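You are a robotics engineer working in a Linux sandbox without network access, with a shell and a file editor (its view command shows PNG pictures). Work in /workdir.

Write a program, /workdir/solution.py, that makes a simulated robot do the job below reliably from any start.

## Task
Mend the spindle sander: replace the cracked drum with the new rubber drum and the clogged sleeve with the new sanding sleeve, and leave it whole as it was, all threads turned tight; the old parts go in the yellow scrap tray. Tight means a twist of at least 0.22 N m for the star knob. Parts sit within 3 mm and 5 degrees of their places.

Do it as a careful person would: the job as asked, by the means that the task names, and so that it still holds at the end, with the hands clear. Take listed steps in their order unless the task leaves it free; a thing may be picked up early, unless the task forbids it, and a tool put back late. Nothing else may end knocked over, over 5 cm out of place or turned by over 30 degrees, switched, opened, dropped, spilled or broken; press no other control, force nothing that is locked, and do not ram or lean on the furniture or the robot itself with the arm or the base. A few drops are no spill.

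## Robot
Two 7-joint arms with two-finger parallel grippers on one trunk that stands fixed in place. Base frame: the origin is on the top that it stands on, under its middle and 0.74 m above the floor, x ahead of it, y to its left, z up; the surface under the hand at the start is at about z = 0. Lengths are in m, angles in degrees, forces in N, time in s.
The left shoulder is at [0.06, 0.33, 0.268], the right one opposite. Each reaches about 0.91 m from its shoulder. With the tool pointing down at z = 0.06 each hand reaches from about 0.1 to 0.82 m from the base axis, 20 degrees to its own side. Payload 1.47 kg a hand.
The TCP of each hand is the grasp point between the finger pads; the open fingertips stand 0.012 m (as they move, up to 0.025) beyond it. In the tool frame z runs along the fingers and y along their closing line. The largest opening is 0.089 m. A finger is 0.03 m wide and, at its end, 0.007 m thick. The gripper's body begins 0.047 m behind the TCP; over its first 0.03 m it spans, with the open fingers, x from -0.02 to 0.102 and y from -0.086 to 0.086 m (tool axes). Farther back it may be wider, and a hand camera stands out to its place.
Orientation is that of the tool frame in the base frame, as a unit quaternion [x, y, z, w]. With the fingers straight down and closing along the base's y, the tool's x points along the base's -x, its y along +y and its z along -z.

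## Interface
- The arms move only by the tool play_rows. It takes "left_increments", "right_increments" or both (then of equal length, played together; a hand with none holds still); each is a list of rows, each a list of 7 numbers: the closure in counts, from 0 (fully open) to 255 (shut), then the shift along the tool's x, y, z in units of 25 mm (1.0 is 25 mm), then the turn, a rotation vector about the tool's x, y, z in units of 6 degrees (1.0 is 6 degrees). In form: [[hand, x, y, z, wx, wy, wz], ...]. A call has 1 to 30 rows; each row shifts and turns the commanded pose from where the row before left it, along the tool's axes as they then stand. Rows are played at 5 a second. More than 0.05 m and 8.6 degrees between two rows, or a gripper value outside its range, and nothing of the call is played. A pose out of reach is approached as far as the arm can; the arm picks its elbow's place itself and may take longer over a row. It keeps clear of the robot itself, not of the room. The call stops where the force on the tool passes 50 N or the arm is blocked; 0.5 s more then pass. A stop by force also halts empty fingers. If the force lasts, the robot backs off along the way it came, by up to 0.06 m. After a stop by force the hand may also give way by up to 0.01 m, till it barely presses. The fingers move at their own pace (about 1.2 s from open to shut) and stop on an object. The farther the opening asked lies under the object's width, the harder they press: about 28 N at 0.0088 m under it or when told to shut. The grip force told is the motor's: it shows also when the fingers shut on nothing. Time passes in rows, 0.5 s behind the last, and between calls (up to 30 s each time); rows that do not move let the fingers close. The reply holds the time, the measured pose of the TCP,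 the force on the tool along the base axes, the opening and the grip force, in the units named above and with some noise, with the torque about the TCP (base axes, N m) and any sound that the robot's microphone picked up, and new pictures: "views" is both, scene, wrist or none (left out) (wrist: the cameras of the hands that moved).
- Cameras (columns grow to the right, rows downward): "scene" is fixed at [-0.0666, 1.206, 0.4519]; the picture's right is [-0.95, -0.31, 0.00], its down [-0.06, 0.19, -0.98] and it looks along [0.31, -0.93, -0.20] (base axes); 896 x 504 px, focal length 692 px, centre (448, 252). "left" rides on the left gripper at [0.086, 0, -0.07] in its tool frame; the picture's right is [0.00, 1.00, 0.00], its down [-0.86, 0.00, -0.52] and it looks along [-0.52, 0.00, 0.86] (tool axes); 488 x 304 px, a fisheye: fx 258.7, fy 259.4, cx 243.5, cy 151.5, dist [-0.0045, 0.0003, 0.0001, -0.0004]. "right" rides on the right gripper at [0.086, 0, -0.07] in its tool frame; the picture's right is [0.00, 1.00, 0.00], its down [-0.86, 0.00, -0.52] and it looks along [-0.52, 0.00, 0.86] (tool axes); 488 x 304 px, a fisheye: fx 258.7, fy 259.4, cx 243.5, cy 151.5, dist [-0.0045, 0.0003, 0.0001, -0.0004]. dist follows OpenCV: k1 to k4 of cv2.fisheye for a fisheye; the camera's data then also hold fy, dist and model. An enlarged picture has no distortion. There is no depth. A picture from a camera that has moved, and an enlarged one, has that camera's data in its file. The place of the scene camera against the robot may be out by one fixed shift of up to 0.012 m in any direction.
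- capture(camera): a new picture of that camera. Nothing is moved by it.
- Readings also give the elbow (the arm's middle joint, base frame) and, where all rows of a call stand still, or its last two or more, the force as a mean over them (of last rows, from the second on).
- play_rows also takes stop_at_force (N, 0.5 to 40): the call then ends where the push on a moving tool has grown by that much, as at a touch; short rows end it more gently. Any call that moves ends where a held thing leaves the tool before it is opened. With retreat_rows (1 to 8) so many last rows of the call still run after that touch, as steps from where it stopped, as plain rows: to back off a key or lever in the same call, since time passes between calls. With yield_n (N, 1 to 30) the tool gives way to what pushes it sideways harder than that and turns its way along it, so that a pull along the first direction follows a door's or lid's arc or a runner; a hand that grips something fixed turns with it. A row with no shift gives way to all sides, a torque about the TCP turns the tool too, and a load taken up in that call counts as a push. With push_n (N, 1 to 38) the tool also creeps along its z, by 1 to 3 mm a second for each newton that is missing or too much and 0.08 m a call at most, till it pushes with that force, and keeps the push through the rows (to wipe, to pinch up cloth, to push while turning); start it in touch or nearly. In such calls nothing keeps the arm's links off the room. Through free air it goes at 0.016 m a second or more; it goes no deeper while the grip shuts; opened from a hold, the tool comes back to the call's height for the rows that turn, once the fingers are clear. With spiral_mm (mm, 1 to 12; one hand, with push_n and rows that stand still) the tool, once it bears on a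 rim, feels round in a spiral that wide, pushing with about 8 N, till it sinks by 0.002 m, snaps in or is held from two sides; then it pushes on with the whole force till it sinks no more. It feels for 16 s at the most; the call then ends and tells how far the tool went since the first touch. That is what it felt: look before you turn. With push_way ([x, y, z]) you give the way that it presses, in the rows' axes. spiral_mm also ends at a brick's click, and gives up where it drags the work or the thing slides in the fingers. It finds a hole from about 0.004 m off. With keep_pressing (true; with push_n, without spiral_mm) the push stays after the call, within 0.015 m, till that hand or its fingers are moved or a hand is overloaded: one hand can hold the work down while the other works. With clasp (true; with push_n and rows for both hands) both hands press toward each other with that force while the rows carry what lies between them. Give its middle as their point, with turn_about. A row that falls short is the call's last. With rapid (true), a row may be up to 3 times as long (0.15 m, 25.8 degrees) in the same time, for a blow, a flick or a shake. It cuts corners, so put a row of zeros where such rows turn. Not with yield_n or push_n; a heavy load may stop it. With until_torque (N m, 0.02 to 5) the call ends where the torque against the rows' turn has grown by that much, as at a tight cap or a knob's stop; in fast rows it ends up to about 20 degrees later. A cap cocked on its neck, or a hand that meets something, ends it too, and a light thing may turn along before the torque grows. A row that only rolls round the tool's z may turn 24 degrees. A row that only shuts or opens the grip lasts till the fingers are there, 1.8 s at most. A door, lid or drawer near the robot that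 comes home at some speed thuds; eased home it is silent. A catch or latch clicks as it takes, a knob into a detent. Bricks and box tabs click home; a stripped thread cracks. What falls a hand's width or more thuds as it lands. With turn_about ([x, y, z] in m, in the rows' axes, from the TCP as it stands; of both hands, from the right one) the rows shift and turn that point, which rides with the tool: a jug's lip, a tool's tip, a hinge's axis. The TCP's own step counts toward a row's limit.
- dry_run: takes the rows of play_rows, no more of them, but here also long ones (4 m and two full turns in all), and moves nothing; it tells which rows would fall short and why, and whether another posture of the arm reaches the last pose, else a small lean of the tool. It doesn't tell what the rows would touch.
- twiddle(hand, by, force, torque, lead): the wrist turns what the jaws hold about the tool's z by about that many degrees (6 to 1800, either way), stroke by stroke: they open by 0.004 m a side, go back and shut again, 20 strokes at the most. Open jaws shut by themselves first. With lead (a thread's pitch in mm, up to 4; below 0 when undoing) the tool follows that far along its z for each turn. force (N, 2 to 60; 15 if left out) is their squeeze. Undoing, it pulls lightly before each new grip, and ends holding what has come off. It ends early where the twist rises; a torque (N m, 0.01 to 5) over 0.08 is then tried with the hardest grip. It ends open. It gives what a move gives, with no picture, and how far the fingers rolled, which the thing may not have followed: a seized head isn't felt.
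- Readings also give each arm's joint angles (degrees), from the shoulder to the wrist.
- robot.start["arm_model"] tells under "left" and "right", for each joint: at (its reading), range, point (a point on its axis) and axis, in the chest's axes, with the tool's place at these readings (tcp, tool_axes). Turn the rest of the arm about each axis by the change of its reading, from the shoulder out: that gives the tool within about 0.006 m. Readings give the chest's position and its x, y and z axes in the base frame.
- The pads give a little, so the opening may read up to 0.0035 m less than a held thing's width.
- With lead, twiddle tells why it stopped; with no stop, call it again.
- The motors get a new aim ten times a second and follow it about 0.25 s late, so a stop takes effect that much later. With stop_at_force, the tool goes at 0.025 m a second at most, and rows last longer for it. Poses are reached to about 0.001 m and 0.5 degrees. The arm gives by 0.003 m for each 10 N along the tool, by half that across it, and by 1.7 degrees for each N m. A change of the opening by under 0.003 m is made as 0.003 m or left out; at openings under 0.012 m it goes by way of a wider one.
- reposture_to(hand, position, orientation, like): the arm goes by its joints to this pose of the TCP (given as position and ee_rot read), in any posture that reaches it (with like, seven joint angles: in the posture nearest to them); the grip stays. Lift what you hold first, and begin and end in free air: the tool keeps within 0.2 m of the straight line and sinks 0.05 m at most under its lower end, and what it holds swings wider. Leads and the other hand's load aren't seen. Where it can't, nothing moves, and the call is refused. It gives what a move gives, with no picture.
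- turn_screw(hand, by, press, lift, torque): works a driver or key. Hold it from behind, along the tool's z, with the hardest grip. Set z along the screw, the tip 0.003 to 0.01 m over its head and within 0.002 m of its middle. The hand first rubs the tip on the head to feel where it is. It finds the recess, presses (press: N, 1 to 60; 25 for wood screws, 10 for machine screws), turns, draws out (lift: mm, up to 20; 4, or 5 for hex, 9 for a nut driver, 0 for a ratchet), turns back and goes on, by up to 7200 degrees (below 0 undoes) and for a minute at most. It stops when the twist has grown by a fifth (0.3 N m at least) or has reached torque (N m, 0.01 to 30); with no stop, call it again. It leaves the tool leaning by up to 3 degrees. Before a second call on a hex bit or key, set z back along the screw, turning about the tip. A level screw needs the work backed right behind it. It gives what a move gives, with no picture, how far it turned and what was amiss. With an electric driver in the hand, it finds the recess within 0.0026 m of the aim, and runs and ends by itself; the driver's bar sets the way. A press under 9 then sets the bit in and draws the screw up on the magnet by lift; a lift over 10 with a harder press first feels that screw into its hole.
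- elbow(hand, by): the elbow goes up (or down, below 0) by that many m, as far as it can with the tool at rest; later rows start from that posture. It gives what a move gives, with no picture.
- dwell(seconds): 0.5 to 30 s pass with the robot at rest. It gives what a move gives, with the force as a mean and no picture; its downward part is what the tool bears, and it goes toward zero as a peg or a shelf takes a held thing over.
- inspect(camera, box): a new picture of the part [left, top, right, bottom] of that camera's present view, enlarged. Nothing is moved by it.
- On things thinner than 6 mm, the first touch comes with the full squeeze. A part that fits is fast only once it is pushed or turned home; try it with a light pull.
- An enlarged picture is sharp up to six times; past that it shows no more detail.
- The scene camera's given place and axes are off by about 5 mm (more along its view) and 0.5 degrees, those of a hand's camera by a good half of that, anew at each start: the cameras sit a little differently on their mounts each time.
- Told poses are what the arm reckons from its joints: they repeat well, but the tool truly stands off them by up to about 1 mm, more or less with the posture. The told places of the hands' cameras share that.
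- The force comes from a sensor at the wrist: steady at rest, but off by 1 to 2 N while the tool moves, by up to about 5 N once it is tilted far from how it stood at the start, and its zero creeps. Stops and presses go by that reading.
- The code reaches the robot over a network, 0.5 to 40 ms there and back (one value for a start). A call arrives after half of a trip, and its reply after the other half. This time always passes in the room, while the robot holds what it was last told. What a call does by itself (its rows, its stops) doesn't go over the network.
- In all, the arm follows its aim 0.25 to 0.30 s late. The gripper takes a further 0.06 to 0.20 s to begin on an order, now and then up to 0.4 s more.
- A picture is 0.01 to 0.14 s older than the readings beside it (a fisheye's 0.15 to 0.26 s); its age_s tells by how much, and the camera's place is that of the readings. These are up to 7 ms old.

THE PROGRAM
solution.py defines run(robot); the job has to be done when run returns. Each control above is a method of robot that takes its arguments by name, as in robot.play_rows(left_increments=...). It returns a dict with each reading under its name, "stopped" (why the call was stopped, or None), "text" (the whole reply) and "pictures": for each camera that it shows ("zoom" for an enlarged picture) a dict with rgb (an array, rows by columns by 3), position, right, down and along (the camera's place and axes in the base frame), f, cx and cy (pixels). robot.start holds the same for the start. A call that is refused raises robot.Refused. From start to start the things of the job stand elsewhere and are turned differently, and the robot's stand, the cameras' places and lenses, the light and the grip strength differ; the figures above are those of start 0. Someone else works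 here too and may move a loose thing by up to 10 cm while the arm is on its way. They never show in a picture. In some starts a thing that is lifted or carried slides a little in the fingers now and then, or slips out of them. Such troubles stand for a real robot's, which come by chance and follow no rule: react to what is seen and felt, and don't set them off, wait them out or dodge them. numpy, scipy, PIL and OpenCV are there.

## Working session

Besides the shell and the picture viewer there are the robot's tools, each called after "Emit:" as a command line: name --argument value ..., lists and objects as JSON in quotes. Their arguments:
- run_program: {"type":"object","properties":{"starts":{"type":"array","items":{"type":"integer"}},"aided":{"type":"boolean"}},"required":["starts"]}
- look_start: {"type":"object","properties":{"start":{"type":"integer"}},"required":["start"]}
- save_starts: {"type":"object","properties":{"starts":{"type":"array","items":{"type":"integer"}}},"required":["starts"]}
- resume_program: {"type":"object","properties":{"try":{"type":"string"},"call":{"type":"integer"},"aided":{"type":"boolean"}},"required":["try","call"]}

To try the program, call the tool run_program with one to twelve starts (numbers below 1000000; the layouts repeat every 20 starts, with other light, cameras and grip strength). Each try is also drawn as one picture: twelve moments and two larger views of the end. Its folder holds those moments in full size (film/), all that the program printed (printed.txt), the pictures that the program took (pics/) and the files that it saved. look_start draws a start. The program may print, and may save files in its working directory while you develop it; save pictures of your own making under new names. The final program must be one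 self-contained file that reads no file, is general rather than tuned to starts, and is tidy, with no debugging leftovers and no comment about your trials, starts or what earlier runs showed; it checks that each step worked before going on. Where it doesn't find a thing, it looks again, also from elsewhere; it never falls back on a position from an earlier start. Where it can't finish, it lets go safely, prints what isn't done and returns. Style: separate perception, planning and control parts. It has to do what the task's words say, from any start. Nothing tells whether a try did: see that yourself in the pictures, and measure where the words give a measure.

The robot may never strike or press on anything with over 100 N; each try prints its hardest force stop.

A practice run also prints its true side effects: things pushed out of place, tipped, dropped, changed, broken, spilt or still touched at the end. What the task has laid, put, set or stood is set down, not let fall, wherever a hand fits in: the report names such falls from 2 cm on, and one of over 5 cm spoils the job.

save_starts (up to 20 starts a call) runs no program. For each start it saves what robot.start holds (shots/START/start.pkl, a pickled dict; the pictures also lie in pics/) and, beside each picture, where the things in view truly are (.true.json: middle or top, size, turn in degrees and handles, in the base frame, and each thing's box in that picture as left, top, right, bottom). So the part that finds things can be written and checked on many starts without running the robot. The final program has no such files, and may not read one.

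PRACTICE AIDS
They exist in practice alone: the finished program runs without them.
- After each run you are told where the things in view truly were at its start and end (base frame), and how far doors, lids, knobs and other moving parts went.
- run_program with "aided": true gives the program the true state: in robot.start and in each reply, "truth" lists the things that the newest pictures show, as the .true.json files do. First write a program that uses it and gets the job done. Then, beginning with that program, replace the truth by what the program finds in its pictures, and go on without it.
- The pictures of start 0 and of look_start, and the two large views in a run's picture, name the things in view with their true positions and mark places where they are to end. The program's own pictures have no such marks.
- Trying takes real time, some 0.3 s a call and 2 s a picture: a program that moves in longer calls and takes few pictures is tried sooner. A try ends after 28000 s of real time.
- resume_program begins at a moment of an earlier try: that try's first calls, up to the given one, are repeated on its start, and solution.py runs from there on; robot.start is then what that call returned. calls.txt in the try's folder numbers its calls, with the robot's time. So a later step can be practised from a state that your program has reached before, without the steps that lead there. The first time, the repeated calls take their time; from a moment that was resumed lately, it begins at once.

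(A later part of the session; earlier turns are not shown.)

```bash
cd /workdir && cat prog/a_head.py prog/b_see.py
```

```text
"""Mend the spindle sander: swap its drum and sleeve, then refit the washer and the star knob.

The file has five parts: the things, perception, planning, control and the job.
Lengths are in m and angles in degrees; places are in the robot's base frame.
"""
from collections import namedtuple
from itertools import chain

import cv2
import numpy as np
from scipy.optimize import least_squares
from scipy.spatial.transform import Rotation

# ======================================================================================
# The things
# ======================================================================================

UP = np.array([0.0, 0.0, 1.0])

ARM_BASES = {"left": np.array([0.06, 0.33]), "right": np.array([0.06, -0.33])}
SHOULDER_Z = 0.268
FULL_OPENING = 0.0888
CAMERA_PLACE = np.array([0.086, 0.0, -0.07])  # in the tool frame
CAMERA_AXES = np.array([[0.0, 1.0, 0.0], [-0.856, 0.0, -0.517], [-0.517, 0.0, 0.856]])

WORK_AREA = ((-0.06, 0.70), (-0.62, 0.62))  # the x and y ranges in which things are sought
TABLE_Z = 0.100  # the sander's own table
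TABLE_HALF = np.array([0.09, 0.115])
RING_RADIUS = 0.042  # the red insert round the spindle
STUD_TOP_Z = 0.185
THREAD_PITCH = 0.00125
KNOB_LOOSE_Z = 0.196  # the height of the knob's centre when it sits on the thread's start
TRAY_HALF = np.array([0.075, 0.09])
TRAY_FLOOR_Z, TRAY_RIM_Z = 0.004, 0.035

Pose = namedtuple("Pose", "centre frame")  # the frame's third column is the part's axis
Box = namedtuple("Box", "centre yaw half")  # a level rectangle


class Trouble(Exception):
    """A step did not work."""


class Part:
    """A part that is round about one axis. Heights are along that axis, from its centre.

    barrels: (radius, low, high) of the cylinders that it is made of; the fingers take the last.
    rims: (radius, height) of the circular edges that show in pictures.
    seat: the height of its centre in the whole sander.
    reach: how far above its centre the TCP takes it.
    squeeze: how far under its width the fingers are told to close.
    """

    def __init__(self, name, colour, barrels, rims, seat, reach, squeeze, lobed=False, soft=False, hollow=False):
        self.name, self.colour, self.barrels, self.rims = name, colour, barrels, rims
        self.seat, self.reach, self.squeeze = seat, reach, squeeze
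        self.lobed, self.soft, self.hollow = lobed, soft, hollow
        self.half = barrels[-1][2]
        self.radius = max(barrel[0] for barrel in barrels)
        self.width = 2 * barrels[-1][0]
        self.reversible = len(barrels) == 1


def make_drum(name, colour, soft=False):
    rims = [(radius, sign * height) for sign in (1, -1) for radius, height in ((0.0189, 0.0293), (0.0063, 0.0293))]
    return Part(name, colour, [(0.019, -0.03, 0.03)], rims, 0.134, 0.027, 0.008, soft=soft)


def make_sleeve(name, colour):
    rims = [(radius, sign * 0.0296) for sign in (1, -1) for radius in (0.0217, 0.0194)]
    return Part(name, colour, [(0.0217, -0.0295, 0.0295)], rims, 0.1335, 0.027, 0.005, hollow=True)


OLD_DRUM, NEW_DRUM = make_drum("cracked drum", "grey"), make_drum("new rubber drum", "black", soft=True)
OLD_SLEEVE, NEW_SLEEVE = make_sleeve("clogged sleeve", "tan"), make_sleeve("new sanding sleeve", "red")
WASHER = Part("clamp washer", "steel", [(0.022, -0.006, -0.003), (0.014, -0.003, 0.006)],
              [(0.022, -0.006), (0.022, -0.003), (0.014, 0.006), (0.0043, 0.006), (0.0043, -0.006)],
              0.170, 0.0235, 0.012)
KNOB = Part("star knob", "black", [(0.01, -0.013, -0.001), (0.0195, -0.001, 0.013)],
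            [(0.01, -0.013)], 0.189, 0.020, 0.010, lobed=True)
OLD_PARTS, NEW_PARTS = (OLD_SLEEVE, OLD_DRUM), (NEW_SLEEVE, NEW_DRUM)


def wrap(angle, period=360.0):
    return (angle + period / 2) % period - period / 2


def spin(yaw):
    return Rotation.from_euler("z", yaw, degrees=True)


def bearing_of(vector):
    return np.degrees(np.arctan2(vector[1], vector[0]))


def at(place, z):
    return np.array([place[0], place[1], z], float)


def apart(a, b):
    """The level distance between two places."""
    return np.linalg.norm(np.asarray(a)[..., :2] - np.asarray(b)[..., :2], axis=-1)


def upright(centre, yaw=0.0):
    return Pose(np.asarray(centre, float), spin(yaw).as_matrix())


def tilt_of(part, pose):
    """How far the part's axis is from the way that it stands in the sander."""
    rise = abs(pose.frame[2, 2]) if part.reversible else pose.frame[2, 2]
    return np.degrees(np.arccos(np.clip(rise, -1, 1)))


def is_lying(part, pose):
    return 25 < tilt_of(part, pose) < 155


def depth_below_centre(part, frame):
    """How far the part's lowest point lies under its centre."""
    rise = frame[2, 2]
    level = np.sqrt(max(0.0, 1 - rise ** 2))
    return max(radius * level - height * rise for radius, *ends in part.barrels for height in ends)


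def ends_of(part, pose):
    return [pose.centre + sign * part.half * pose.frame[:, 2] for sign in (1, -1)]


def top_of(part, pose):
    return pose.centre[2] + depth_below_centre(part, -pose.frame)


def fingertip(opening):
    """How far the fingertips stand beyond the TCP."""
    return np.interp(opening, [0.03, 0.044, 0.054, 0.068, FULL_OPENING], [0.025, 0.024, 0.0225, 0.0195, 0.0125])


def grid_of(*ranges):
    """All points of the grid that the given coordinate lists span."""
    return np.stack(np.meshgrid(*ranges, indexing="ij"), -1).reshape(-1, len(ranges))


def within(box, points, margin=0.0):
    local = (np.asarray(points)[..., :2] - box.centre) @ spin(box.yaw).as_matrix()[:2, :2]
    return np.all(np.abs(local) <= box.half + margin, axis=-1)


# ======================================================================================
# Perception
# ======================================================================================

LIKELY, SURE = 0.45, 0.55  # matches from which a place is worth a closer look, and a part counts as seen
FAINT, BOLD = 0.5, 6.0  # strengths of an edge, in units of the picture's grain


class View:
    """A picture of a hand camera, placed by the hand's pose and the camera's mount error."""

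    def __init__(self, picture, tcp, rot, opening, mount):
        self.picture, self.tcp, self.rot, self.opening = picture, tcp, rot, opening
        self.rgb = np.asarray(picture["rgb"], np.float32)
        self.focal = np.array([picture["f"], picture.get("fy", picture["f"])])
        self.middle = np.array([picture["cx"], picture["cy"]])
        self.blur = 0.8 if "dist" in picture else 1.5  # of its sharpest edges, in pixels
        self.free = np.ones(self.rgb.shape[:2], np.float32)
        self.remount(mount)
        self.cover(self._fingers())

    def remount(self, mount):
        """Apply a mount error: a shift and a small turn, both in the camera's own axes."""
        u, _, v = np.linalg.svd(np.array([self.picture[key] for key in ("right", "down", "along")]))
        self.eye = self.tcp + (CAMERA_AXES @ CAMERA_PLACE + mount[:3]) @ (u @ v)
        self.axes = Rotation.from_rotvec(mount[3:]).as_matrix() @ u @ v

    def project(self, points):
        local = (points - self.eye) @ self.axes.T
        if "dist" in self.picture:
            off = np.hypot(local[..., 0], local[..., 1]) + 1e-9
            angle = np.arctan2(off, local[..., 2])
            scale = angle * np.polyval([*self.picture["dist"][::-1], 1.0], angle ** 2) / off
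        else:
            scale = 1 / np.maximum(local[..., 2], 1e-4)
        return self.middle + self.focal * local[..., :2] * scale[..., None]

    def onto_level(self, pixels, z):
        """Where pixels of an enlarged picture meet a level plane."""
        rays = np.column_stack([(pixels - self.middle) / self.focal, np.ones(len(pixels))]) @ self.axes
        return self.eye + rays * ((z - self.eye[2]) / rays[:, 2])[:, None]

    def sample(self, image, points):
        """The image's values at the points; zero where they are out of the picture or behind a finger."""
        image = np.asarray(image, np.float32)
        return read_pixels(image * (self.free if image.ndim == 2 else self.free[..., None]), self.project(points))

    def shows(self, points):
        return read_pixels(self.free, self.project(points)) > 0.99

    def cover(self, bodies, nearer_than=np.inf):
        """Disregard the pixels that show the given convex bodies, each a set of points."""
        self._edges = {}
        for body in bodies:
            ahead = body[(body - self.eye) @ self.axes[2] > 0.005]
            if len(ahead) and np.linalg.norm(body.mean(0) - self.eye) < nearer_than:
                corners = np.clip(self.project(ahead), -9000, 9000).astype(np.int32)
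                cv2.fillConvexPoly(self.free, cv2.convexHull(corners), 0.0)

    def _fingers(self):
        gap, tip = self.opening / 2, fingertip(self.opening)
        for side in (1, -1):
            pad = grid_of([-0.016, 0.016], [side * (gap - 0.0012), side * (gap + 0.013)], [tip, -0.03])
            knuckle = grid_of([-0.02, 0.02], [side * (gap + 0.006), side * (gap + 0.04)], [tip - 0.04, -0.06])
            yield from (self.tcp + self.rot.apply(block) for block in (pad, knuckle))

    def edges(self, blur):
        """Per pixel: the tensor of the colour steps there, in units of the grain, and whether the pixel counts."""
        if blur not in self._edges:
            soft = cv2.GaussianBlur(np.sqrt(self.rgb + 4), (0, 0), blur)
            across, down = (cv2.Sobel(soft, -1, *order) * blur * 0.31 for order in ((1, 0), (0, 1)))
            tensor = np.dstack([(a * b).sum(-1) for a, b in ((across, across), (across, down), (down, down))])
            grain = np.sqrt(np.percentile(tensor[..., 0] + tensor[..., 2], 25)) + 0.03
            self._edges[blur] = np.dstack([tensor / np.float32(grain) ** 2, self.free])
        return self._edges[blur]

    def tones(self):
        """Per pixel: the log ratios red to green and green to blue, and the brightness."""
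        soft = cv2.GaussianBlur(self.rgb, (0, 0), 0.8) + 4
        return np.log(soft[..., 0] / soft[..., 1]), np.log(soft[..., 1] / soft[..., 2]), soft[..., 1]

    def coloured(self, colour):
        """The mask of the pixels that have the named colour."""
        redness, warmth, light = self.tones()
        neutral = redness + warmth < 0.3
        return {
            "red": redness > 0.5,
            "yellow": (warmth > 0.52) & (redness < 0.42) & (light > 35),
            "black": (redness < 0.4) & ((light < 42) | (neutral & (light < 95))),
            "grey": ((redness < 0.2) & (warmth < 0.5) & (light < 150)) | (light < 40),
            "steel": (redness + warmth < 0.4) & (light > 50),
            "tan": (warmth > 0.13) & (warmth < 0.52) & (redness < 0.3) & (light > 45),
            "table": neutral & (light > 60),
        }[colour]


def read_pixels(image, pixels):
    """Interpolated values of an image at any array of pixels; zero outside the image."""
    flat = np.clip(pixels.reshape(-1, 2), -9, 9000).astype(np.float32)
    padded = np.concatenate([flat, np.zeros((1024 - len(flat) % 1024, 2), np.float32)]).reshape(-1, 1024, 2)
    values = cv2.remap(image, padded, None, cv2.INTER_LINEAR)
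    return values.reshape(-1, *image.shape[2:])[:len(flat)].reshape(*pixels.shape[:-1], *image.shape[2:])


def circle(radius, height, count):
    angle = (np.arange(count) + 0.5) * 2 * np.pi / count
    radius = radius(angle) if callable(radius) else radius
    return np.column_stack([radius * np.cos(angle), radius * np.sin(angle), np.full(count, height)])


def hull(part, pose, spare=0.0):
    """Points that span a part."""
    rims = [circle(radius + spare, height, 16)
            for radius, low, high in part.barrels for height in (low - spare, high + spare)]
    return pose.centre + np.vstack(rims) @ pose.frame.T


def lobe_radius(angle):
    """The star knob's head seen from above, with a lobe's tip at angle zero."""
    return 0.01915 + 0.0024 * np.cos(6 * angle)


def outline(part, eyes, density):
    """Edge points of a part, their directions and whether they show, for eyes in the part's frame."""
    loops = [circle(radius, height, int(density * (0.4 + 27 * radius))) for radius, height in part.rims]
    if part.lobed:
        loops += [circle(lobe_radius, height, 2 * density) for height in (0.0123, -0.0001)]
    points = [np.broadcast_to(loop, (len(eyes), *loop.shape)) for loop in loops]
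    ways = [np.roll(loop, -1, 1) - np.roll(loop, 1, 1) for loop in points]
    toward, off = np.arctan2(eyes[:, 1], eyes[:, 0]), np.hypot(eyes[:, 0], eyes[:, 1])
    if part.reversible:
        radius, heights = part.radius, np.linspace(-0.85, 0.85, density // 3) * part.half
        for side in (1, -1):
            angle = (toward + side * np.arccos(radius / np.maximum(off, radius)))[:, None]
            points.append(np.stack(np.broadcast_arrays(radius * np.cos(angle), radius * np.sin(angle), heights), -1))
            ways.append(np.broadcast_to(UP * 2 * (heights[1] - heights[0]), points[-1].shape))
    points, ways = np.concatenate(points, 1), np.concatenate(ways, 1)
    return points, ways, ~hidden(part, points, eyes[:, None] - points)


def hidden(part, points, sights):
    """Whether the sight lines from the points pass through the part itself."""
    nearest = -(points[..., :2] * sights[..., :2]).sum(-1) / ((sights[..., :2] ** 2).sum(-1) + 1e-12)
    climb = np.where(np.abs(sights[..., 2]) < 1e-9, 1e-9, sights[..., 2])
    result = np.zeros(points.shape[:-1], bool)
    for radius, low, high in part.barrels:
        radius = radius - (0.0025 if part.lobed else 0.0008)
        a, b = (low + 0.0008 - points[..., 2]) / climb, (high - 0.0008 - points[..., 2]) / climb
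        first, last = np.maximum(np.minimum(a, b), 0), np.maximum(a, b)
        inmost = points[..., :2] + sights[..., :2] * np.clip(nearest, first, np.maximum(first, last))[..., None]
        result |= (last > first) & ((inmost ** 2).sum(-1) < radius ** 2)
    return result


def match(view, part, centres, frames, blur, strength, density=36):
    """For each pose, the share of the part's outline that lies on edges; one of the given strength counts half."""
    points, ways, showing = outline(part, np.linalg.solve(frames, (view.eye - centres)[..., None])[..., 0], density)
    turned = frames.transpose(0, 2, 1)
    points = points @ turned + centres[:, None]
    pixels = view.project(points)
    along = view.project(points + 0.1 * ways @ turned) - pixels
    length = np.linalg.norm(along, axis=-1) + 1e-9
    x, y = along[..., 0] / length, along[..., 1] / length
    xx, xy, yy, free = np.moveaxis(read_pixels(view.edges(blur), pixels), -1, 0)
    lengthwise = np.maximum(xx * x ** 2 + 2 * xy * x * y + yy * y ** 2, 0)
    step = np.maximum(np.sqrt(np.maximum(xx + yy - lengthwise, 0)) - 2 * np.sqrt(lengthwise), 0)
    weight = length * showing * free
    return (weight * step / (step + strength)).sum(1) / np.maximum(weight.sum(1), 0.7 * (length * showing).sum(1))


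def match_of(view, part, pose, strength=FAINT):
    return match(view, part, pose.centre[None], pose.frame[None], view.blur, strength)[0]


def climb_to_best(score, size, rounds=12):
    """The best trial of an evolving population that starts as standard normal numbers.

    score(trials, spread) rates the trials; spread tells how far the good ones still lie apart.
    """
    random = np.random.default_rng(0)
    trials, spread = random.standard_normal((300 * size, size)), 1.0
    for _ in range(rounds):
        scores = np.where(np.abs(trials).max(1) < 3.5, score(trials, spread), -1.0)
        order = np.argsort(-scores)[:24]
        elite = trials[order]
        scatter = elite - elite.mean(0)
        spread = np.sqrt((scatter ** 2).mean())
        parents = elite[(random.random(176) ** 2 * len(elite)).astype(int)]
        steps = random.standard_normal((176, len(elite))) @ scatter * 0.8 / np.sqrt(len(elite))
        trials = np.vstack([elite, parents + steps])
    return elite[0], scores[order[0]]


def refine(view, part, pose, shifts, turns=()):
    """Fit a part's pose to a picture, free along the shifts and about the turns (rotation vectors).

    Their lengths tell how far off the given pose may be.
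    """
    shifts, turns = np.reshape(shifts, (-1, 3)), np.radians(np.reshape(turns, (-1, 3)))
    pixels_off = view.focal[0] * np.linalg.norm(shifts, axis=1).max() / np.linalg.norm(pose.centre - view.eye)

    def poses(trials):
        frames = Rotation.from_rotvec(trials[:, len(shifts):] @ turns).as_matrix() @ pose.frame
        return pose.centre + trials[:, :len(shifts)] @ shifts, frames

    def score(trials, spread):
        blur = view.blur * 2 ** int(np.clip(np.log2(spread * pixels_off / view.blur / 2 + 1e-9), 0, 2))
        return match(view, part, *poses(trials), blur, BOLD)

    centres, frames = poses(climb_to_best(score, len(shifts) + len(turns))[0][None])
    return Pose(centres[0], frames[0])


def colour_share(view, part, pose):
    """The share of the part's surface, as the camera sees it, that has the part's colour."""
    radius, low, high = part.barrels[-1]
    skin = np.vstack([circle(radius - 0.002 * part.lobed, z, 36) for z in np.linspace(low, high, 8)[1:-1]])
    outward, areas = skin * [1, 1, 0] / radius, np.full(len(skin), 2 * (high - low) / len(skin))
    if not part.hollow:
        faces = np.vstack([circle(k * radius, z, 18) for z in (low, high) for k in (0.55, 0.77)])
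        skin, outward = np.vstack([skin, faces]), np.vstack([outward, np.repeat([-UP, UP], 36, axis=0)])
        areas = np.r_[areas, np.full(len(faces), radius / 36)]
    points = pose.centre + skin @ pose.frame.T
    sights = view.eye - points
    facing = ((outward @ pose.frame.T) * sights).sum(1) / np.linalg.norm(sights, axis=1)
    weights = areas * facing * (facing > 0.25) * view.shows(points)
    return np.average(view.sample(view.coloured(part.colour), points), weights=weights) if weights.any() else 1.0


def likeness(view, part, pose):
    """The part's match in a pose, or zero if the colour there is not its own."""
    return match_of(view, part, pose) * (colour_share(view, part, pose) > 0.4)


def refine_resting(view, part, pose, off):
    """Fit a part that rests on a level surface and may be about `off` from the given place."""
    standing = abs(pose.frame[2, 2]) > 0.98
    turns = [] if standing and not part.lobed else [8 * UP]
    return refine(view, part, pose, off * np.eye(3)[:2], turns)


def refine_on_spindle(view, part, pose, calibrated):
    """Fit a part that is on the spindle, at about the given height."""
    play = 0.0004 if calibrated else 0.003
    return refine(view, part, pose, np.diag([play, play, 0.002]), [20 * UP] if part.lobed else [])


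def refine_held(view, part, pose):
    """Fit a part between the pads: it can slide along them and swivel, but not leave their middle.

    Returns its pose and match.
    """
    x, y, z = view.rot.as_matrix().T
    loss = max(0.0, 1 - view.opening / part.width) if part.soft else 0.0
    squash = np.eye(3) - loss * np.outer(y, y) + 0.2 * loss * np.outer(x, x)
    start = Pose(pose.centre, squash @ pose.frame)
    roll = [2 * pose.frame[:, 2]] if part.lobed else []
    fitted = refine(view, part, start, [0.0015 * x, 0.0004 * y], roll)
    slid = refine(view, part, start, [0.005 * x, 0.005 * z, 0.0004 * y], [6 * y] + roll)
    gain = match_of(view, part, slid, BOLD) - match_of(view, part, fitted, BOLD)
    if gain > 0.06 or np.linalg.norm(fitted.centre - pose.centre) > 0.002:
        fitted = slid
    u, _, v = np.linalg.svd(fitted.frame)
    return Pose(fitted.centre, u @ v), match_of(view, part, fitted)


def resting_frames(part, fallen):
    """The ways in which a part rests on a level surface: as it stands in the sander, or fallen."""
    rolls = range(0, 60, 15) if part.lobed else [0]
    if not fallen:
        angles = [(roll, 0, 0) for roll in rolls]
    elif part.reversible:
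        angles = [(yaw, 90, 0) for yaw in range(0, 180, 15)]
    else:
        angles = [(roll, 180, 0) for roll in rolls]
        if part.lobed:
            angles += [(yaw, tilt, 30) for yaw in range(0, 360, 15) for tilt in (52, 90)]
    return Rotation.from_euler("ZYZ", angles, degrees=True).as_matrix()


def on_bare_surface(view, part, pose):
    """Whether the surface that the part would rest on shows round it. A printed picture fails this."""
    floor = pose.centre[2] - depth_below_centre(part, pose.frame)
    if floor < TRAY_FLOOR_Z / 2:
        surface = bench_mask(view)
    else:
        surface = view.coloured("yellow" if floor < TRAY_RIM_Z else "table")
    ring = at(pose.centre, floor) + circle(np.hypot(part.radius, part.half) + 0.006, 0.0, 12)
    return view.sample(surface, ring).sum() >= 2.5


def suggest_poses(view, part, supports, fallen):
    """The likeliest resting poses of a part in a wide picture, best first.

    supports: points of the surfaces that it may rest on.
    """
    window = int(view.focal[0] * 2 * part.radius / np.linalg.norm(supports - view.eye, axis=1).min()) + 1
    share = cv2.blur(view.coloured(part.colour).astype(np.float32), (window, window))
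    supports = supports[view.sample(share, supports + part.half * UP) > 0.05]
    found, blur = [], 1.6 if window > 40 else 0.8
    for frame in resting_frames(part, fallen):
        centres = supports + depth_below_centre(part, frame) * UP
        for batch in np.array_split(centres, len(centres) // 4000 + 1):
            if len(batch):
                scores = match(view, part, batch, np.broadcast_to(frame, (len(batch), 3, 3)), blur, FAINT, 18)
                found += [(scores[i], Pose(batch[i], frame)) for i in np.argsort(-scores)[:25]]
    distinct = []
    for _, pose in sorted(found, key=lambda item: -item[0]):
        if len(distinct) < 12 and not any(np.linalg.norm(pose.centre - other.centre) < 0.012 and
                                          abs(pose.frame[:, 2] @ other.frame[:, 2]) > 0.8 for other in distinct):
            distinct.append(pose)
    fits = [refine_resting(view, part, pose, 0.002) for pose in distinct]
    fits = [pose for pose in fits if likeness(view, part, pose) > LIKELY and on_bare_surface(view, part, pose)]
    return sorted(fits, key=lambda pose: -match_of(view, part, pose))


def suggest_on_spindle(view, part, spindle):
    """The likeliest pose of a part on the spindle, at its seat or above, as a list of one or none."""
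    heights = np.arange(part.seat, STUD_TOP_Z + part.half + 0.002, 0.002)
    poses = [Pose(at(spindle, z), frame) for z in heights for frame in resting_frames(part, False)]
    pose = poses[match(view, part, *map(np.array, zip(*poses)), view.blur, FAINT).argmax()]
    return [pose] if likeness(view, part, pose) > LIKELY - 0.1 else []


def level_grid(step, z):
    """Points of a level plane over the work area, as an array of x by y by 3."""
    xs, ys = (np.arange(low, high, step) for low, high in WORK_AREA)
    return grid_of(xs, ys, [z]).reshape(len(xs), len(ys), 3)


def find_ring(views):
    """The middle of the red ring on the sander's grey table, or None."""
    step = 0.003
    points = level_grid(step, TABLE_Z)
    radius = np.hypot(*np.mgrid[-24:25, -24:25]) * step

    def share(layer, inner, outer):
        band = ((radius >= inner) & (radius < outer)).astype(np.float32)
        return cv2.filter2D(layer, -1, band / band.sum(), borderType=cv2.BORDER_CONSTANT)

    votes = np.zeros(points.shape[:2])
    for view in views:
        red, grey = (view.sample(view.coloured(colour), points) for colour in ("red", "table"))
        vote = (share(red, 0.027, 0.04) - share(red, 0, 0.016)) * share(grey, 0.047, 0.07)
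        votes += np.where(vote > 0.2, vote, 0)
    best = np.unravel_index(votes.argmax(), votes.shape)
    return points[best][:2] if votes[best] > 0.4 else None


def ring_edge(view, middle):
    """Pixels on the outer edge of the red ring, in an enlarged picture."""
    radii = RING_RADIUS + np.arange(-0.012, 0.012, 0.0001)
    spokes = at(middle, TABLE_Z) + circle(1.0, 0.0, 120)[:, None] * radii[:, None]
    soft = cv2.GaussianBlur(view.rgb, (0, 0), 1.0)
    tint, red = view.sample(soft[..., 0] - soft[..., 1], spokes), view.sample(view.coloured("red"), spokes)
    grey = view.sample(view.coloured("table"), spokes)
    fall = np.maximum(-np.gradient(tint, axis=1), 0) ** 2
    pixels = []
    for k, j in enumerate((tint[:, :-8] - tint[:, 8:]).argmax(1) + 4):
        if 15 <= j < len(radii) - 15 and red[k, j - 15] > 0.9 and grey[k, j + 15] > 0.9:
            near = slice(j - 10, j + 11)
            pixels.append(np.average(view.project(spokes[k, near]), 0, fall[k, near] + 1e-9))
    return np.reshape(pixels, (-1, 2))


def ring_middle(view, guess):
    """The ring's middle from one enlarged picture, or None if too little of it shows."""
    edge = ring_edge(view, guess)
    if len(edge) < 45:
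        return None
    points = view.onto_level(edge, TABLE_Z)
    return least_squares(lambda middle: (apart(points, middle) - RING_RADIUS) / 0.0003, guess, x_scale=1e-3,
                         loss="soft_l1").x


def calibrate_on_ring(views, middle):
    """From pictures of the ring with the hand turned, find the camera's mount error and the ring's middle.

    Returns None if the ring hardly shows, or if its edge does not come out round.
    """
    edges = [ring_edge(view, middle) for view in views]
    if min(len(edge) for edge in edges) < 35:
        return None
    usual = np.array([0.0025, 0.0025, 0.005] + [np.radians(0.3)] * 3)

    def misses(guess):
        for view in views:
            view.remount(guess[:6])
        return np.concatenate([apart(view.onto_level(edge, TABLE_Z), guess[6:]) - RING_RADIUS
                               for view, edge in zip(views, edges)])

    fit = least_squares(lambda guess: np.r_[misses(guess) / 0.001, guess[:6] / usual], np.r_[np.zeros(6), middle],
                        x_scale=1e-3, loss="soft_l1")
    return (fit.x[:6], fit.x[6:]) if np.median(np.abs(misses(fit.x))) < 0.0005 else None


def fit_box(views, colour, z, guess, off, turn):
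    """Fit a level rectangle of one colour at height z. Returns it and its match."""
    along = np.linspace(-0.85, 0.85, 12)
    sides = [(np.array(normal), np.abs(normal[::-1])) for normal in ((1, 0), (-1, 0), (0, 1), (0, -1))]
    inside, outside = (np.array([(normal + k * way) * guess.half + normal * sign * gap for normal, way in sides
                                 for k in along for gap in (0.002, 0.006, 0.014)]) for sign in (-1, 1))
    masks = [view.coloured(colour).astype(np.float32) for view in views]

    def score(trials, _):
        angle = np.radians(guess.yaw + turn * trials[:, 2:])
        centres, total = guess.centre + off * trials[:, :2], 0.0
        for band, sign in ((inside, 1), (outside, -1)):
            x = centres[:, :1] + np.cos(angle) * band[:, 0] - np.sin(angle) * band[:, 1]
            y = centres[:, 1:] + np.sin(angle) * band[:, 0] + np.cos(angle) * band[:, 1]
            points = np.stack([x, y, np.full_like(x, z)], -1)
            for view, mask in zip(views, masks):
                total = total + sign * view.sample(mask, points).mean(1)
        return total

    best, quality = climb_to_best(score, 3)
    return Box(guess.centre + off * best[:2], guess.yaw + turn * best[2], guess.half), quality


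def find_table(views, spindle):
    return fit_box(views, "table", TABLE_Z, Box(spindle, 0.0, TABLE_HALF), 0.008, 50.0)[0]


def find_tray(views):
    """The rim of the yellow tray, or None."""
    step = 0.004
    points = level_grid(step, TRAY_RIM_Z)
    yellow = sum(view.sample(view.coloured("yellow"), points) for view in views)
    share = cv2.blur(yellow, (int(0.13 / step),) * 2)
    best = np.unravel_index(share.argmax(), share.shape)
    if share[best] < 0.4:
        return None
    tray, quality = fit_box(views, "yellow", TRAY_RIM_Z, Box(points[best][:2], 0.0, TRAY_HALF), 0.015, 50.0)
    return tray if quality > 0.4 else None


def bench_mask(view):
    """The pixels that show the bare brown bench."""
    redness, warmth, light = view.tones()
    brown = (redness > 0.1) & (redness < 0.4) & (warmth > 0.12) & (warmth < 0.48) & (light > 25)
    if brown.mean() < 0.03:
        return np.zeros(brown.shape, np.float32)
    usual = [np.median(layer[brown]) for layer in (redness, warmth, light)]
    bench = (np.abs(redness - usual[0]) < 0.1) & (np.abs(warmth - usual[1]) < 0.13) & (light > 0.3 * usual[2])
    return cv2.erode(cv2.medianBlur(bench.astype(np.uint8), 3), np.ones((3, 3), np.uint8)).astype(np.float32)


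class Relief:
    """How high things may stand over each place: whatever is seen in front of bare bench is free."""

    STEP, LEVELS = 0.01, np.arange(0.0, 0.31, 0.02)

    def __init__(self):
        self.points = level_grid(self.STEP, 0.0)
        self.heights = np.full(self.points.shape[:2], self.LEVELS[-1], np.float32)

    def carve(self, view):
        mask = bench_mask(view)
        for z in self.LEVELS[self.LEVELS < view.eye[2] - 0.03]:
            free = view.sample(mask, self.points + z * UP) > 0.9
            self.heights[free] = np.minimum(self.heights[free], z)

    def height(self, points):
        cells = np.rint((points[..., :2] - self.points[0, 0, :2]) / self.STEP).astype(int)
        cells = np.clip(cells, 0, np.array(self.heights.shape) - 1)
        return self.heights[cells[..., 0], cells[..., 1]]
```

```bash
cd /workdir && cat prog/c_plan.py prog/d_ctl.py
```

```text
# ======================================================================================
# Planning
# ======================================================================================

Held = namedtuple("Held", "part pose")  # the pose is in the tool frame
Stance = namedtuple("Stance", "tcp rot")

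SPARE = 0.02  # kept under the hand and its load on the way
SWING_Z = 0.38  # the least height at which an arm changes its posture
FOLDED_GAP = 0.205  # the least distance from shoulder to wrist, unless the wrist is flipped
ELBOW_ROOM = 0.245  # kept between the tool and the other arm's base
MAX_TWIST = 135.0  # of the wrist, either way from its middle
MAX_LEAN = 25.0  # of the tool, for work on the spindle
RIGHTING_LEANS = (-55.0, 78.0)  # the tool's least and most lean when it stands a fallen part up

BODY_POINTS = np.vstack([  # of the knuckles, the camera, the palm and the wrist, in the tool frame
    grid_of([-0.022, 0.0, 0.022], np.linspace(-0.088, 0.088, 13), [-0.047]),
    grid_of(np.linspace(0.04, 0.11, 6), [-0.034, -0.012, 0.012, 0.034], [-0.047, -0.1]),
    grid_of([-0.04, 0.04], np.linspace(-0.06, 0.06, 7), [-0.077]),
    *(circle(0.06, -back, 12) for back in (0.12, 0.18, 0.24, 0.31))])


def finger_points(opening):
    gap, tip = opening / 2, fingertip(opening)
    rows = [(gap, tip), (gap + 0.009, tip), (gap + 0.018, tip - 0.025), (gap + 0.035, tip - 0.05)]
    return np.array([(x, side * y, z) for x in (-0.016, 0, 0.016) for side in (1, -1) for y, z in rows])


def hand_points(opening, held=None):
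    """Points that span a hand and its load, in the tool frame."""
    points = [BODY_POINTS, finger_points(opening)]
    if held:
        points += [hull(held.part, held.pose), ends_of(held.part, held.pose)]
    return np.vstack(points)


def downward(yaw, lean=0.0):
    """The tool pointing down with its fingers level; a positive lean raises the camera's side."""
    return spin(yaw) * Rotation.from_euler("y", 180.0 + lean, degrees=True)


def yaw_of(rot):
    return bearing_of(rot.apply([0, 1, 0])) - 90.0


def lean_of(rot):
    x, _, z = rot.as_matrix()[2]
    return np.degrees(np.arctan2(x, -z))


def easy_yaw(side, place):
    """The tool's yaw at which the wrist is in the middle of its range."""
    return bearing_of(np.asarray(place)[:2] - ARM_BASES[side]) + 180.0


def twist_of(side, stance):
    return wrap(yaw_of(stance.rot) - easy_yaw(side, stance.tcp))


def twisted(side, tcp, twist, lean=0.0):
    """The stance at a place with the wrist at a twist."""
    return Stance(np.asarray(tcp, float), downward(easy_yaw(side, tcp) + twist, lean))


def twist_range(side, place, span=2 * MAX_TWIST):
    """The least and most twist at a place, no more than a span apart, with the camera clear of both arms."""
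    twists = np.arange(-MAX_TWIST, MAX_TWIST + 1, 5.0)
    angles = np.radians(easy_yaw(side, place) + twists)
    cameras = np.asarray(place)[:2] - 0.11 * np.column_stack([np.cos(angles), np.sin(angles)])
    clear = np.min([apart(cameras, base) for base in ARM_BASES.values()], axis=0) > 0.155
    runs = np.split(twists[clear], np.flatnonzero(np.diff(twists[clear]) > 5) + 1)
    low, high = max(runs, key=len)[[0, -1]] if clear.any() else (0.0, 0.0)
    half = min(span, high - low) / 2
    middle = np.clip(0.0, low + half, high - half)
    return middle - half, middle + half


def other_side(side):
    return "left" if side == "right" else "right"


def wrist_gap(side, stance):
    """How far the wrist is from the shoulder. Under FOLDED_GAP the elbow cannot fold far enough."""
    return np.linalg.norm(stance.tcp - stance.rot.apply([0, 0, 0.247]) - at(ARM_BASES[side], SHOULDER_Z))


def strokes(side, spindle, knob, way):
    """The twists at which the wrist begins and ends each stroke on the knob, ten turns in all.

    way is 1 to undo and -1 to tighten. Each stroke begins with the pads on two pairs of lobes.
    """
    first, last = twist_range(side, spindle)[::way]
    lobe, turned = bearing_of(knob.frame[:, 0]) - easy_yaw(side, spindle), 0.0
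    while turned < 3600:
        start = first + way * (way * (lobe - first) % 60)
        yield start, last
        lobe, turned = last, turned + max(abs(last - start), 30)


def into_tool(pose, stance):
    return Pose(stance.rot.inv().apply(pose.centre - stance.tcp), stance.rot.inv().as_matrix() @ pose.frame)


def out_of_tool(pose, stance):
    return Pose(stance.tcp + stance.rot.apply(pose.centre), stance.rot.as_matrix() @ pose.frame)


def righting_lean(held):
    """The tool's lean at which the held part stands as it does in the sander."""
    x, _, z = held.pose.frame[:, 2]
    middle = np.mean(RIGHTING_LEANS)
    return wrap(np.degrees(np.arctan2(x, -z)) - middle, 180 if held.part.reversible else 360) + middle


def stance_over(held, rot, place, foot_z):
    """The stance that has the held part over a place, with its lowest point at a height."""
    depth = depth_below_centre(held.part, rot.as_matrix() @ held.pose.frame)
    return Stance(at(place, foot_z + depth) - rot.apply(held.pose.centre), rot)


def raised(stance, by):
    return Stance(stance.tcp + by * UP, stance.rot)


def open_width(part):
    return 2 * part.radius + 0.022


def aligned(rot, part, pose):
    """The tool turned a little, so that the pads meet two pairs of lobes or the sides of a lying part."""
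    if is_lying(part, pose):
        return spin(wrap(bearing_of(pose.frame[:, 2]) - yaw_of(rot), 180)) * rot
    return spin(wrap(bearing_of(pose.frame[:, 0]) - yaw_of(rot), 60)) * rot if part.lobed else rot


def parking(side):
    """Where an idle hand waits, out of the other's way."""
    return twisted(side, at(ARM_BASES[side] + [0.205, 0.26 if side == "left" else -0.26], 0.42), 0.0)


def lookouts(side):
    """Stances from which a hand's camera sees its half of the bench."""
    sign = 1 if side == "left" else -1
    posts = [((0.37, 0.10), 180), ((0.30, 0.12), 60), ((0.38, 0.36), 180), ((0.28, 0.45), 100), ((0.25, 0.0), 170)]
    return [Stance(np.array([x, sign * y, 0.43]), downward(sign * yaw)) for (x, y), yaw in posts]


class Scene:
    """What is known of the workplace, and the stances and routes that it allows."""

    def __init__(self):
        self.relief = Relief()
        self.spindle = self.table = self.tray = None
        self.poses = {}  # of the parts that are at rest and whose place is known
        self.variety = 0  # how freely stances are picked; it grows so that a failed one isn't just repeated
        self._random = np.random.default_rng(0)

    def on_spindle(self, pose):
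        return apart(pose.centre, self.spindle) < 0.008 and pose.centre[2] > TABLE_Z + 0.025

    def move_spindle(self, place):
        """Note a better place for the spindle, and so for what is on it."""
        for part, pose in self.poses.items():
            if self.on_spindle(pose):
                self.poses[part] = Pose(at(place, pose.centre[2]), pose.frame)
        self.spindle = place

    def in_tray(self, pose):
        return within(self.tray, pose.centre, -0.015) and pose.centre[2] < TRAY_RIM_Z + 0.005

    def is_seated(self, part, pose):
        return (apart(pose.centre, self.spindle) < 0.0025 and abs(pose.centre[2] - part.seat) < 0.0028
                and tilt_of(part, pose) < 4)

    def floor(self, points):
        """The height of the surface that a part would rest on."""
        return np.where(within(self.table, points), TABLE_Z, np.where(within(self.tray, points), TRAY_FLOOR_Z, 0.0))

    def supports(self, step):
        """Points of all the surfaces that a part may rest on."""
        points = level_grid(step, 0.0).reshape(-1, 3)
        points[:, 2] = self.floor(points)
        feet = [np.zeros(2), *ARM_BASES.values()]
        return points[(apart(points, self.spindle) > 0.015) & np.all([apart(points, foot) > 0.07 for foot in feet], 0)]

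    def bodies(self, ignoring):
        """The spindle and the known parts but one, each as points that span it."""
        shaft = at(self.spindle, 0.0) + np.vstack([circle(0.008, z, 8) for z in (TABLE_Z, STUD_TOP_Z)])
        return [shaft] + [hull(part, pose, 0.002) for part, pose in self.poses.items() if part is not ignoring]

    def skyline(self, points, ignoring=None):
        """The height of whatever stands at the points, leaving out one part."""
        height = self.relief.height(points)
        for pose in self.poses.values():
            height = np.where(apart(points, pose.centre) < 0.055, 0.0, height)
        for box, top in ((self.table, TABLE_Z), (self.tray, TRAY_RIM_Z)):
            height = np.where(within(box, points, 0.04), np.minimum(height, top), height)
        height = np.where(within(self.tray, points, 0.005), TRAY_RIM_Z, height)
        height = np.where(within(self.tray, points, -0.012), TRAY_FLOOR_Z, height)
        height = np.where(within(self.table, points, 0.008), TABLE_Z, height)
        height = np.where(apart(points, self.spindle) < 0.016, STUD_TOP_Z, height)
        for part, pose in self.poses.items():
            if part is not ignoring:
                spread = np.hypot(part.radius, part.half) if is_lying(part, pose) else part.radius
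                near = apart(points, pose.centre) < spread + 0.008
                height = np.where(near, np.maximum(height, top_of(part, pose)), height)
        return height

    def room_under(self, stance, tool_points, ignoring=None):
        points = stance.tcp + stance.rot.apply(tool_points)
        return (points[:, 2] - self.skyline(points, ignoring)).min()

    def clearance(self, stance, opening, ignoring=None):
        """The room that a stance leaves; fingertips are allowed right down to the surface."""
        return min(self.room_under(stance, BODY_POINTS, ignoring),
                   self.room_under(stance, finger_points(opening), ignoring) + SPARE, SPARE)

    def route(self, side, start, goal, points):
        """Stances that lead up, round the arm's base, as low as is safe for the points, and down to the goal."""
        base = ARM_BASES[side]
        ends = np.array([[apart(s.tcp, base), bearing_of(s.tcp[:2] - base), twist_of(side, s), lean_of(s.rot)]
                         for s in (start, goal)])
        way = [twisted(side, at(base, 0.0) + spin(bearing).apply([radius, 0, 0]), twist, lean)
               for radius, bearing, twist, lean in np.linspace(*ends, 61)]
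        height = max(SPARE - min(self.room_under(stance, points) for stance in way), goal.tcp[2])
        legs = int(np.clip(np.ceil(abs(ends[1, 1] - ends[0, 1]) / 25), 1, 6))
        heights = np.linspace(max(height, start.tcp[2]), height, legs + 1)
        return [raised(stance, z) for stance, z in zip(way[::60 // legs], heights)] + [goal]

    def ranked(self, side, options, opening, ignoring=None):
        """The stances that leave room, best first. options: (stance, extra cost)."""
        rated = []
        for stance, cost in options:
            twist, (low, high) = twist_of(side, stance), twist_range(side, stance.tcp)
            elbow_room = apart(stance.tcp, ARM_BASES[other_side(side)]) - ELBOW_ROOM
            room = self.clearance(stance, opening, ignoring) if low <= twist <= high and elbow_room > 0 else -1.0
            if room > 0:
                cost += (abs(twist) / 40 + abs(lean_of(stance.rot)) / 4 + 500 * (SPARE - room)
                         + 100 * max(0.24 - wrist_gap(side, stance), 0) + 30 * max(0.07 - elbow_room, 0))
                rated.append((cost + self.variety * self._random.random(), stance))
        return [stance for _, stance in sorted(rated, key=lambda item: item[0])]

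    def overlooks(self, side, place, height, points):
        """Stances that look down on a place from three sides, from a height or from as low as there is room."""
        low, high = twist_range(side, place, 200)
        tcp = at(place, self.floor(place) + height)
        stances = [twisted(side, tcp, twist) for twist in ((low + high) / 2, low, high)]
        return [raised(stance, max(SPARE - self.room_under(stance, points), 0.0)) for stance in stances]

    def grasp(self, part, pose, rot):
        """The stance in which a tool so turned takes the part."""
        lean = lean_of(rot)
        if tilt_of(part, pose) < 25 and abs(lean) < MAX_LEAN:
            return Stance(pose.centre + part.reach * UP, rot)
        _, low, high = max(part.barrels)
        middle = pose.centre + pose.frame[:, 2] * (low + high) / 2
        tip = fingertip(2 * part.radius)
        lowest = rot.apply([[-0.015, 0, tip], [0.015, 0, tip]])[:, 2].min()
        sunk = max(self.floor(pose.centre) + 0.0045 - middle[2] - lowest, 0.0)
        way = rot.apply([-0.012 * np.clip(lean / 30, -1, 1), 0, tip])
        return Stance(middle + way * sunk / way[2], rot)

    def grasps(self, side, part):
        """Stances to take a part in. One that has fallen is taken so that the wrist can right it."""
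        pose, options = self.poses[part], []
        if is_lying(part, pose):
            yaws = bearing_of(pose.frame[:, 2]) + np.array([0, 180])
        elif part.lobed:
            yaws = bearing_of(pose.frame[:, 0]) + np.arange(0, 360, 60)
        else:
            yaws = easy_yaw(side, pose.centre) + np.arange(0, 360, 15)
        if tilt_of(part, pose) > 25:
            leans, rises = range(-30, 61, 10), [0.0]
        elif part.reversible:
            leans, rises = (10, 0, -5, -10, -15, -20), [0.0, 0.012]
        else:
            leans, rises = (0, -8), [0.0]
        for yaw, lean, rise in grid_of(yaws, leans, rises):
            stance = raised(self.grasp(part, pose, downward(yaw, lean)), rise)
            later = abs(righting_lean(Held(part, into_tool(pose, stance))))
            options.append((stance, max(later - MAX_LEAN, 0) / 2 + 400 * rise))
        return self.ranked(side, options, open_width(part), part)

    def set_downs(self, side, held, box, floor_z):
        """Stances that stand the held part on a free spot of a box, as upright as the wrist allows."""
        margin = held.part.radius + (0.008 if box is self.table else 0.022)
        local = grid_of(*(np.linspace(margin - half, half - margin, 5) for half in box.half), [0.0])
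        wanted, options = np.clip(righting_lean(held), *RIGHTING_LEANS), []
        for spot in box.centre + spin(box.yaw).apply(local)[:, :2]:
            others = [apart(spot, pose.centre) for pose in self.poses.values()] + [apart(spot, self.spindle)]
            if min(others) > 0.062:
                to_fetch = [apart(spot, pose.centre) for part, pose in self.poses.items() if part in NEW_PARTS]
                cost = 30 * max(0.1 - min(others), 0) + 10 * max(0.25 - min(to_fetch, default=1.0), 0)
                options += [(stance_over(held, downward(yaw, lean), spot, floor_z), cost + (wanted - lean) / 2)
                            for yaw in easy_yaw(side, spot) + np.arange(0, 360, 30)
                            for lean in {wanted, min(wanted, 60.0)}]
        return self.ranked(side, options, open_width(held.part))

    def fittings(self, side, held, twist):
        """Stances that hold the part upright just over the stud, nearest to a twist of the wrist first."""
        twists = sorted(np.linspace(*twist_range(side, self.spindle), 9),
                        key=lambda other: abs(other - twist) + 10 * self.variety * self._random.random())
        rots = [twisted(side, at(self.spindle, 0.0), other, righting_lean(held)).rot for other in twists]
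        return [stance_over(held, rot, self.spindle, STUD_TOP_Z + 0.008) for rot in rots]


# ======================================================================================
# Control
# ======================================================================================

class Hand:
    """One arm with its gripper and camera."""

    def __init__(self, robot, side):
        self.robot, self.side = robot, side
        self.mount = np.zeros(6)  # the camera's mount error
        self.spindle = None  # the spindle's place by this arm's own reckoning, once it is calibrated
        self.held = None
        self.hitch = None  # why the last rows did not run to their end
        self._read(robot.start)
        self.aim = self.stance  # the commanded stance, from which rows go on
        self.asked = min(self.opening, FULL_OPENING)

    def _read(self, reply):
        def reading(name):
            return reply[self.side + "_" + name]

        self.stance = Stance(np.array(reading("position")), Rotation.from_quat(reading("ee_rot")))
        self.opening, self.squeeze = reading("opening"), reading("grasp_force")
        self.flipped = abs(reading("joint angles")[4]) > 110
        return reply

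    def _row(self, shift=(0, 0, 0), turn=(0, 0, 0)):
        closure = np.clip(255 * (1 - self.asked / FULL_OPENING), 0, 255)
        return [float(value) for value in (closure, *np.divide(shift, 0.025), *np.divide(turn, 6))]

    def _rows(self, stances, step, turn):
        """Rows from the present aim through the stances. The wrist never goes round by the back."""
        rows, start = [], self.aim
        for end in stances:
            swing = (twist_of(self.side, end) - twist_of(self.side, start)
                     + wrap(easy_yaw(self.side, end.tcp) - easy_yaw(self.side, start.tcp)))
            rest = (start.rot.inv() * spin(-swing) * end.rot).as_rotvec(degrees=True)
            count = int(np.ceil(max(np.linalg.norm(end.tcp - start.tcp) / step,
                                    (abs(swing) + np.linalg.norm(rest)) / turn, 1e-6)))
            before = start.rot
            for k in range(1, count + 1):
                after = spin(swing * k / count) * start.rot * Rotation.from_rotvec(rest * k / count, degrees=True)
                rows.append(self._row(before.inv().apply(end.tcp - start.tcp) / count,
                                      (before.inv() * after).as_rotvec(degrees=True)))
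                before = after
            start = end
        return rows

    def _play(self, rows, **options):
        """Play rows. Returns whether they ran to their end."""
        for first in range(0, len(rows), 30):
            reply = self._read(self.robot.play_rows(**{self.side + "_increments": rows[first:first + 30]}, **options))
            self.hitch = reply["stopped"] or next((key for key in reply if "out of reach" in key), None)
            if self.hitch:
                self.aim = self.stance
                return False
        return True

    def reaches(self, stances):
        rows = self._rows(stances, 0.25, 70)
        return "every row is in reach" in self.robot.dry_run(**{self.side + "_increments": rows[:30]})

    def move(self, *stances, step=0.03):
        """Move through free air, from where the tool is measured to be, and come to rest."""
        self.aim = self.stance
        rows = self._rows(stances, step, 8) + [self._row()] * 2
        self.aim = stances[-1]
        if not self._play(rows):
            raise Trouble("the %s hand was stopped on its way (%s)" % (self.side, self.hitch))

    def ease(self, *stances, force, step=0.004):
        """Move slowly and stop at a touch. Returns whether the hand got there."""
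        rows = self._rows(stances, step, 8)
        self.aim = stances[-1]
        return self._play(rows, stop_at_force=force)

    def holds_fast(self):
        """Pull lightly on what the fingers hold. Returns whether it resists."""
        self.ease(raised(self.aim, 0.004), force=4, step=0.002)
        return "force" in (self.hitch or "")

    def feel_in(self, force):
        """Press down and feel round in a small spiral for the way in."""
        way = [float(value) for value in self.aim.rot.inv().apply(-UP)]
        self._play([self._row()] * 5, push_n=force, spiral_mm=4, push_way=way)
        self.aim = self.stance

    def roll(self, degrees, **options):
        """Turn an upright tool about its own axis; positive is clockwise from above."""
        count = int(np.ceil(abs(degrees) / 24))
        self.aim = Stance(self.aim.tcp, self.aim.rot * spin(degrees))
        return self._play([self._row(turn=(0, 0, degrees / count))] * count, **options)

    def tighten(self, torque):
        """Screw on what is between the fingers. Returns whether the torque was reached."""
        reply = self._read(self.robot.twiddle(hand=self.side, by=720, force=30, torque=torque, lead=THREAD_PITCH * 1000))
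        self.aim, self.asked = self.stance, self.opening
        return "torque asked for" in (reply["stopped"] or "")

    def grip(self, width):
        self.asked = min(width, FULL_OPENING)
        self._play([self._row()])

    def grips(self, width=None):
        """Whether the fingers press on something; if a width is given, on something about that wide."""
        return self.squeeze > 3 and (width is None or -0.007 < self.opening - width < 0.005)

    def swing_to(self, stance, flipped=False):
        """Go by the joints, high over the bench, into an easy posture.

        With the wrist flipped, the hand hangs on the near side of the forearm and gets closer to its own base.
        """
        if self.stance.tcp[2] < SWING_Z - 0.01:
            self.move(Stance(at(self.aim.tcp, SWING_Z), self.aim.rot))
        sign = 1 if self.side == "right" else -1
        roll = -sign * twist_of(self.side, stance)
        flip = np.copysign(160, roll)
        like = [sign * wrap(easy_yaw(self.side, stance.tcp) - 180), -15, 0, 110]
        like += [flip, -85, roll - flip] if flipped else [0, 85, roll]
        reply = self._read(self.robot.reposture_to(hand=self.side, position=stance.tcp.tolist(),
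                                                   orientation=stance.rot.as_quat().tolist(),
                                                   like=[float(angle) for angle in like]))
        self.aim = self.stance if reply["stopped"] else stance
        self.move(stance)

    def unflip(self):
        if self.flipped:
            self.swing_to(lookouts(self.side)[0])

    def _view(self, picture):
        return View(picture, self.stance.tcp, self.stance.rot, self.opening, self.mount)

    def first_view(self):
        return self._view(self.robot.start["pictures"][self.side])

    def look(self):
        return self._view(self.robot.capture(camera=self.side)["pictures"][self.side])

    def zoom(self, centres, radius):
        """An enlarged picture of what lies within a radius of the given points."""
        right, down, along = self.stance.rot.apply(CAMERA_AXES)
        wide = self._view(dict(self.robot.start["pictures"][self.side], right=right, down=down, along=along))
        pixels = wide.project(np.reshape(centres, (-1, 1, 3)) + radius * np.array([right, -right, down, -down]))
        low, high = pixels.min((0, 1)), pixels.max((0, 1))
        size = np.array(wide.rgb.shape[1::-1])
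        side = int(np.clip((high - low).max(), 60, size.min()))
        corner = np.clip((low + high - side) / 2, 0, size - side).astype(int).tolist()
        box = corner + [value + side for value in corner]
        return self._view(self.robot.inspect(camera=self.side, box=box)["pictures"]["zoom"])
```

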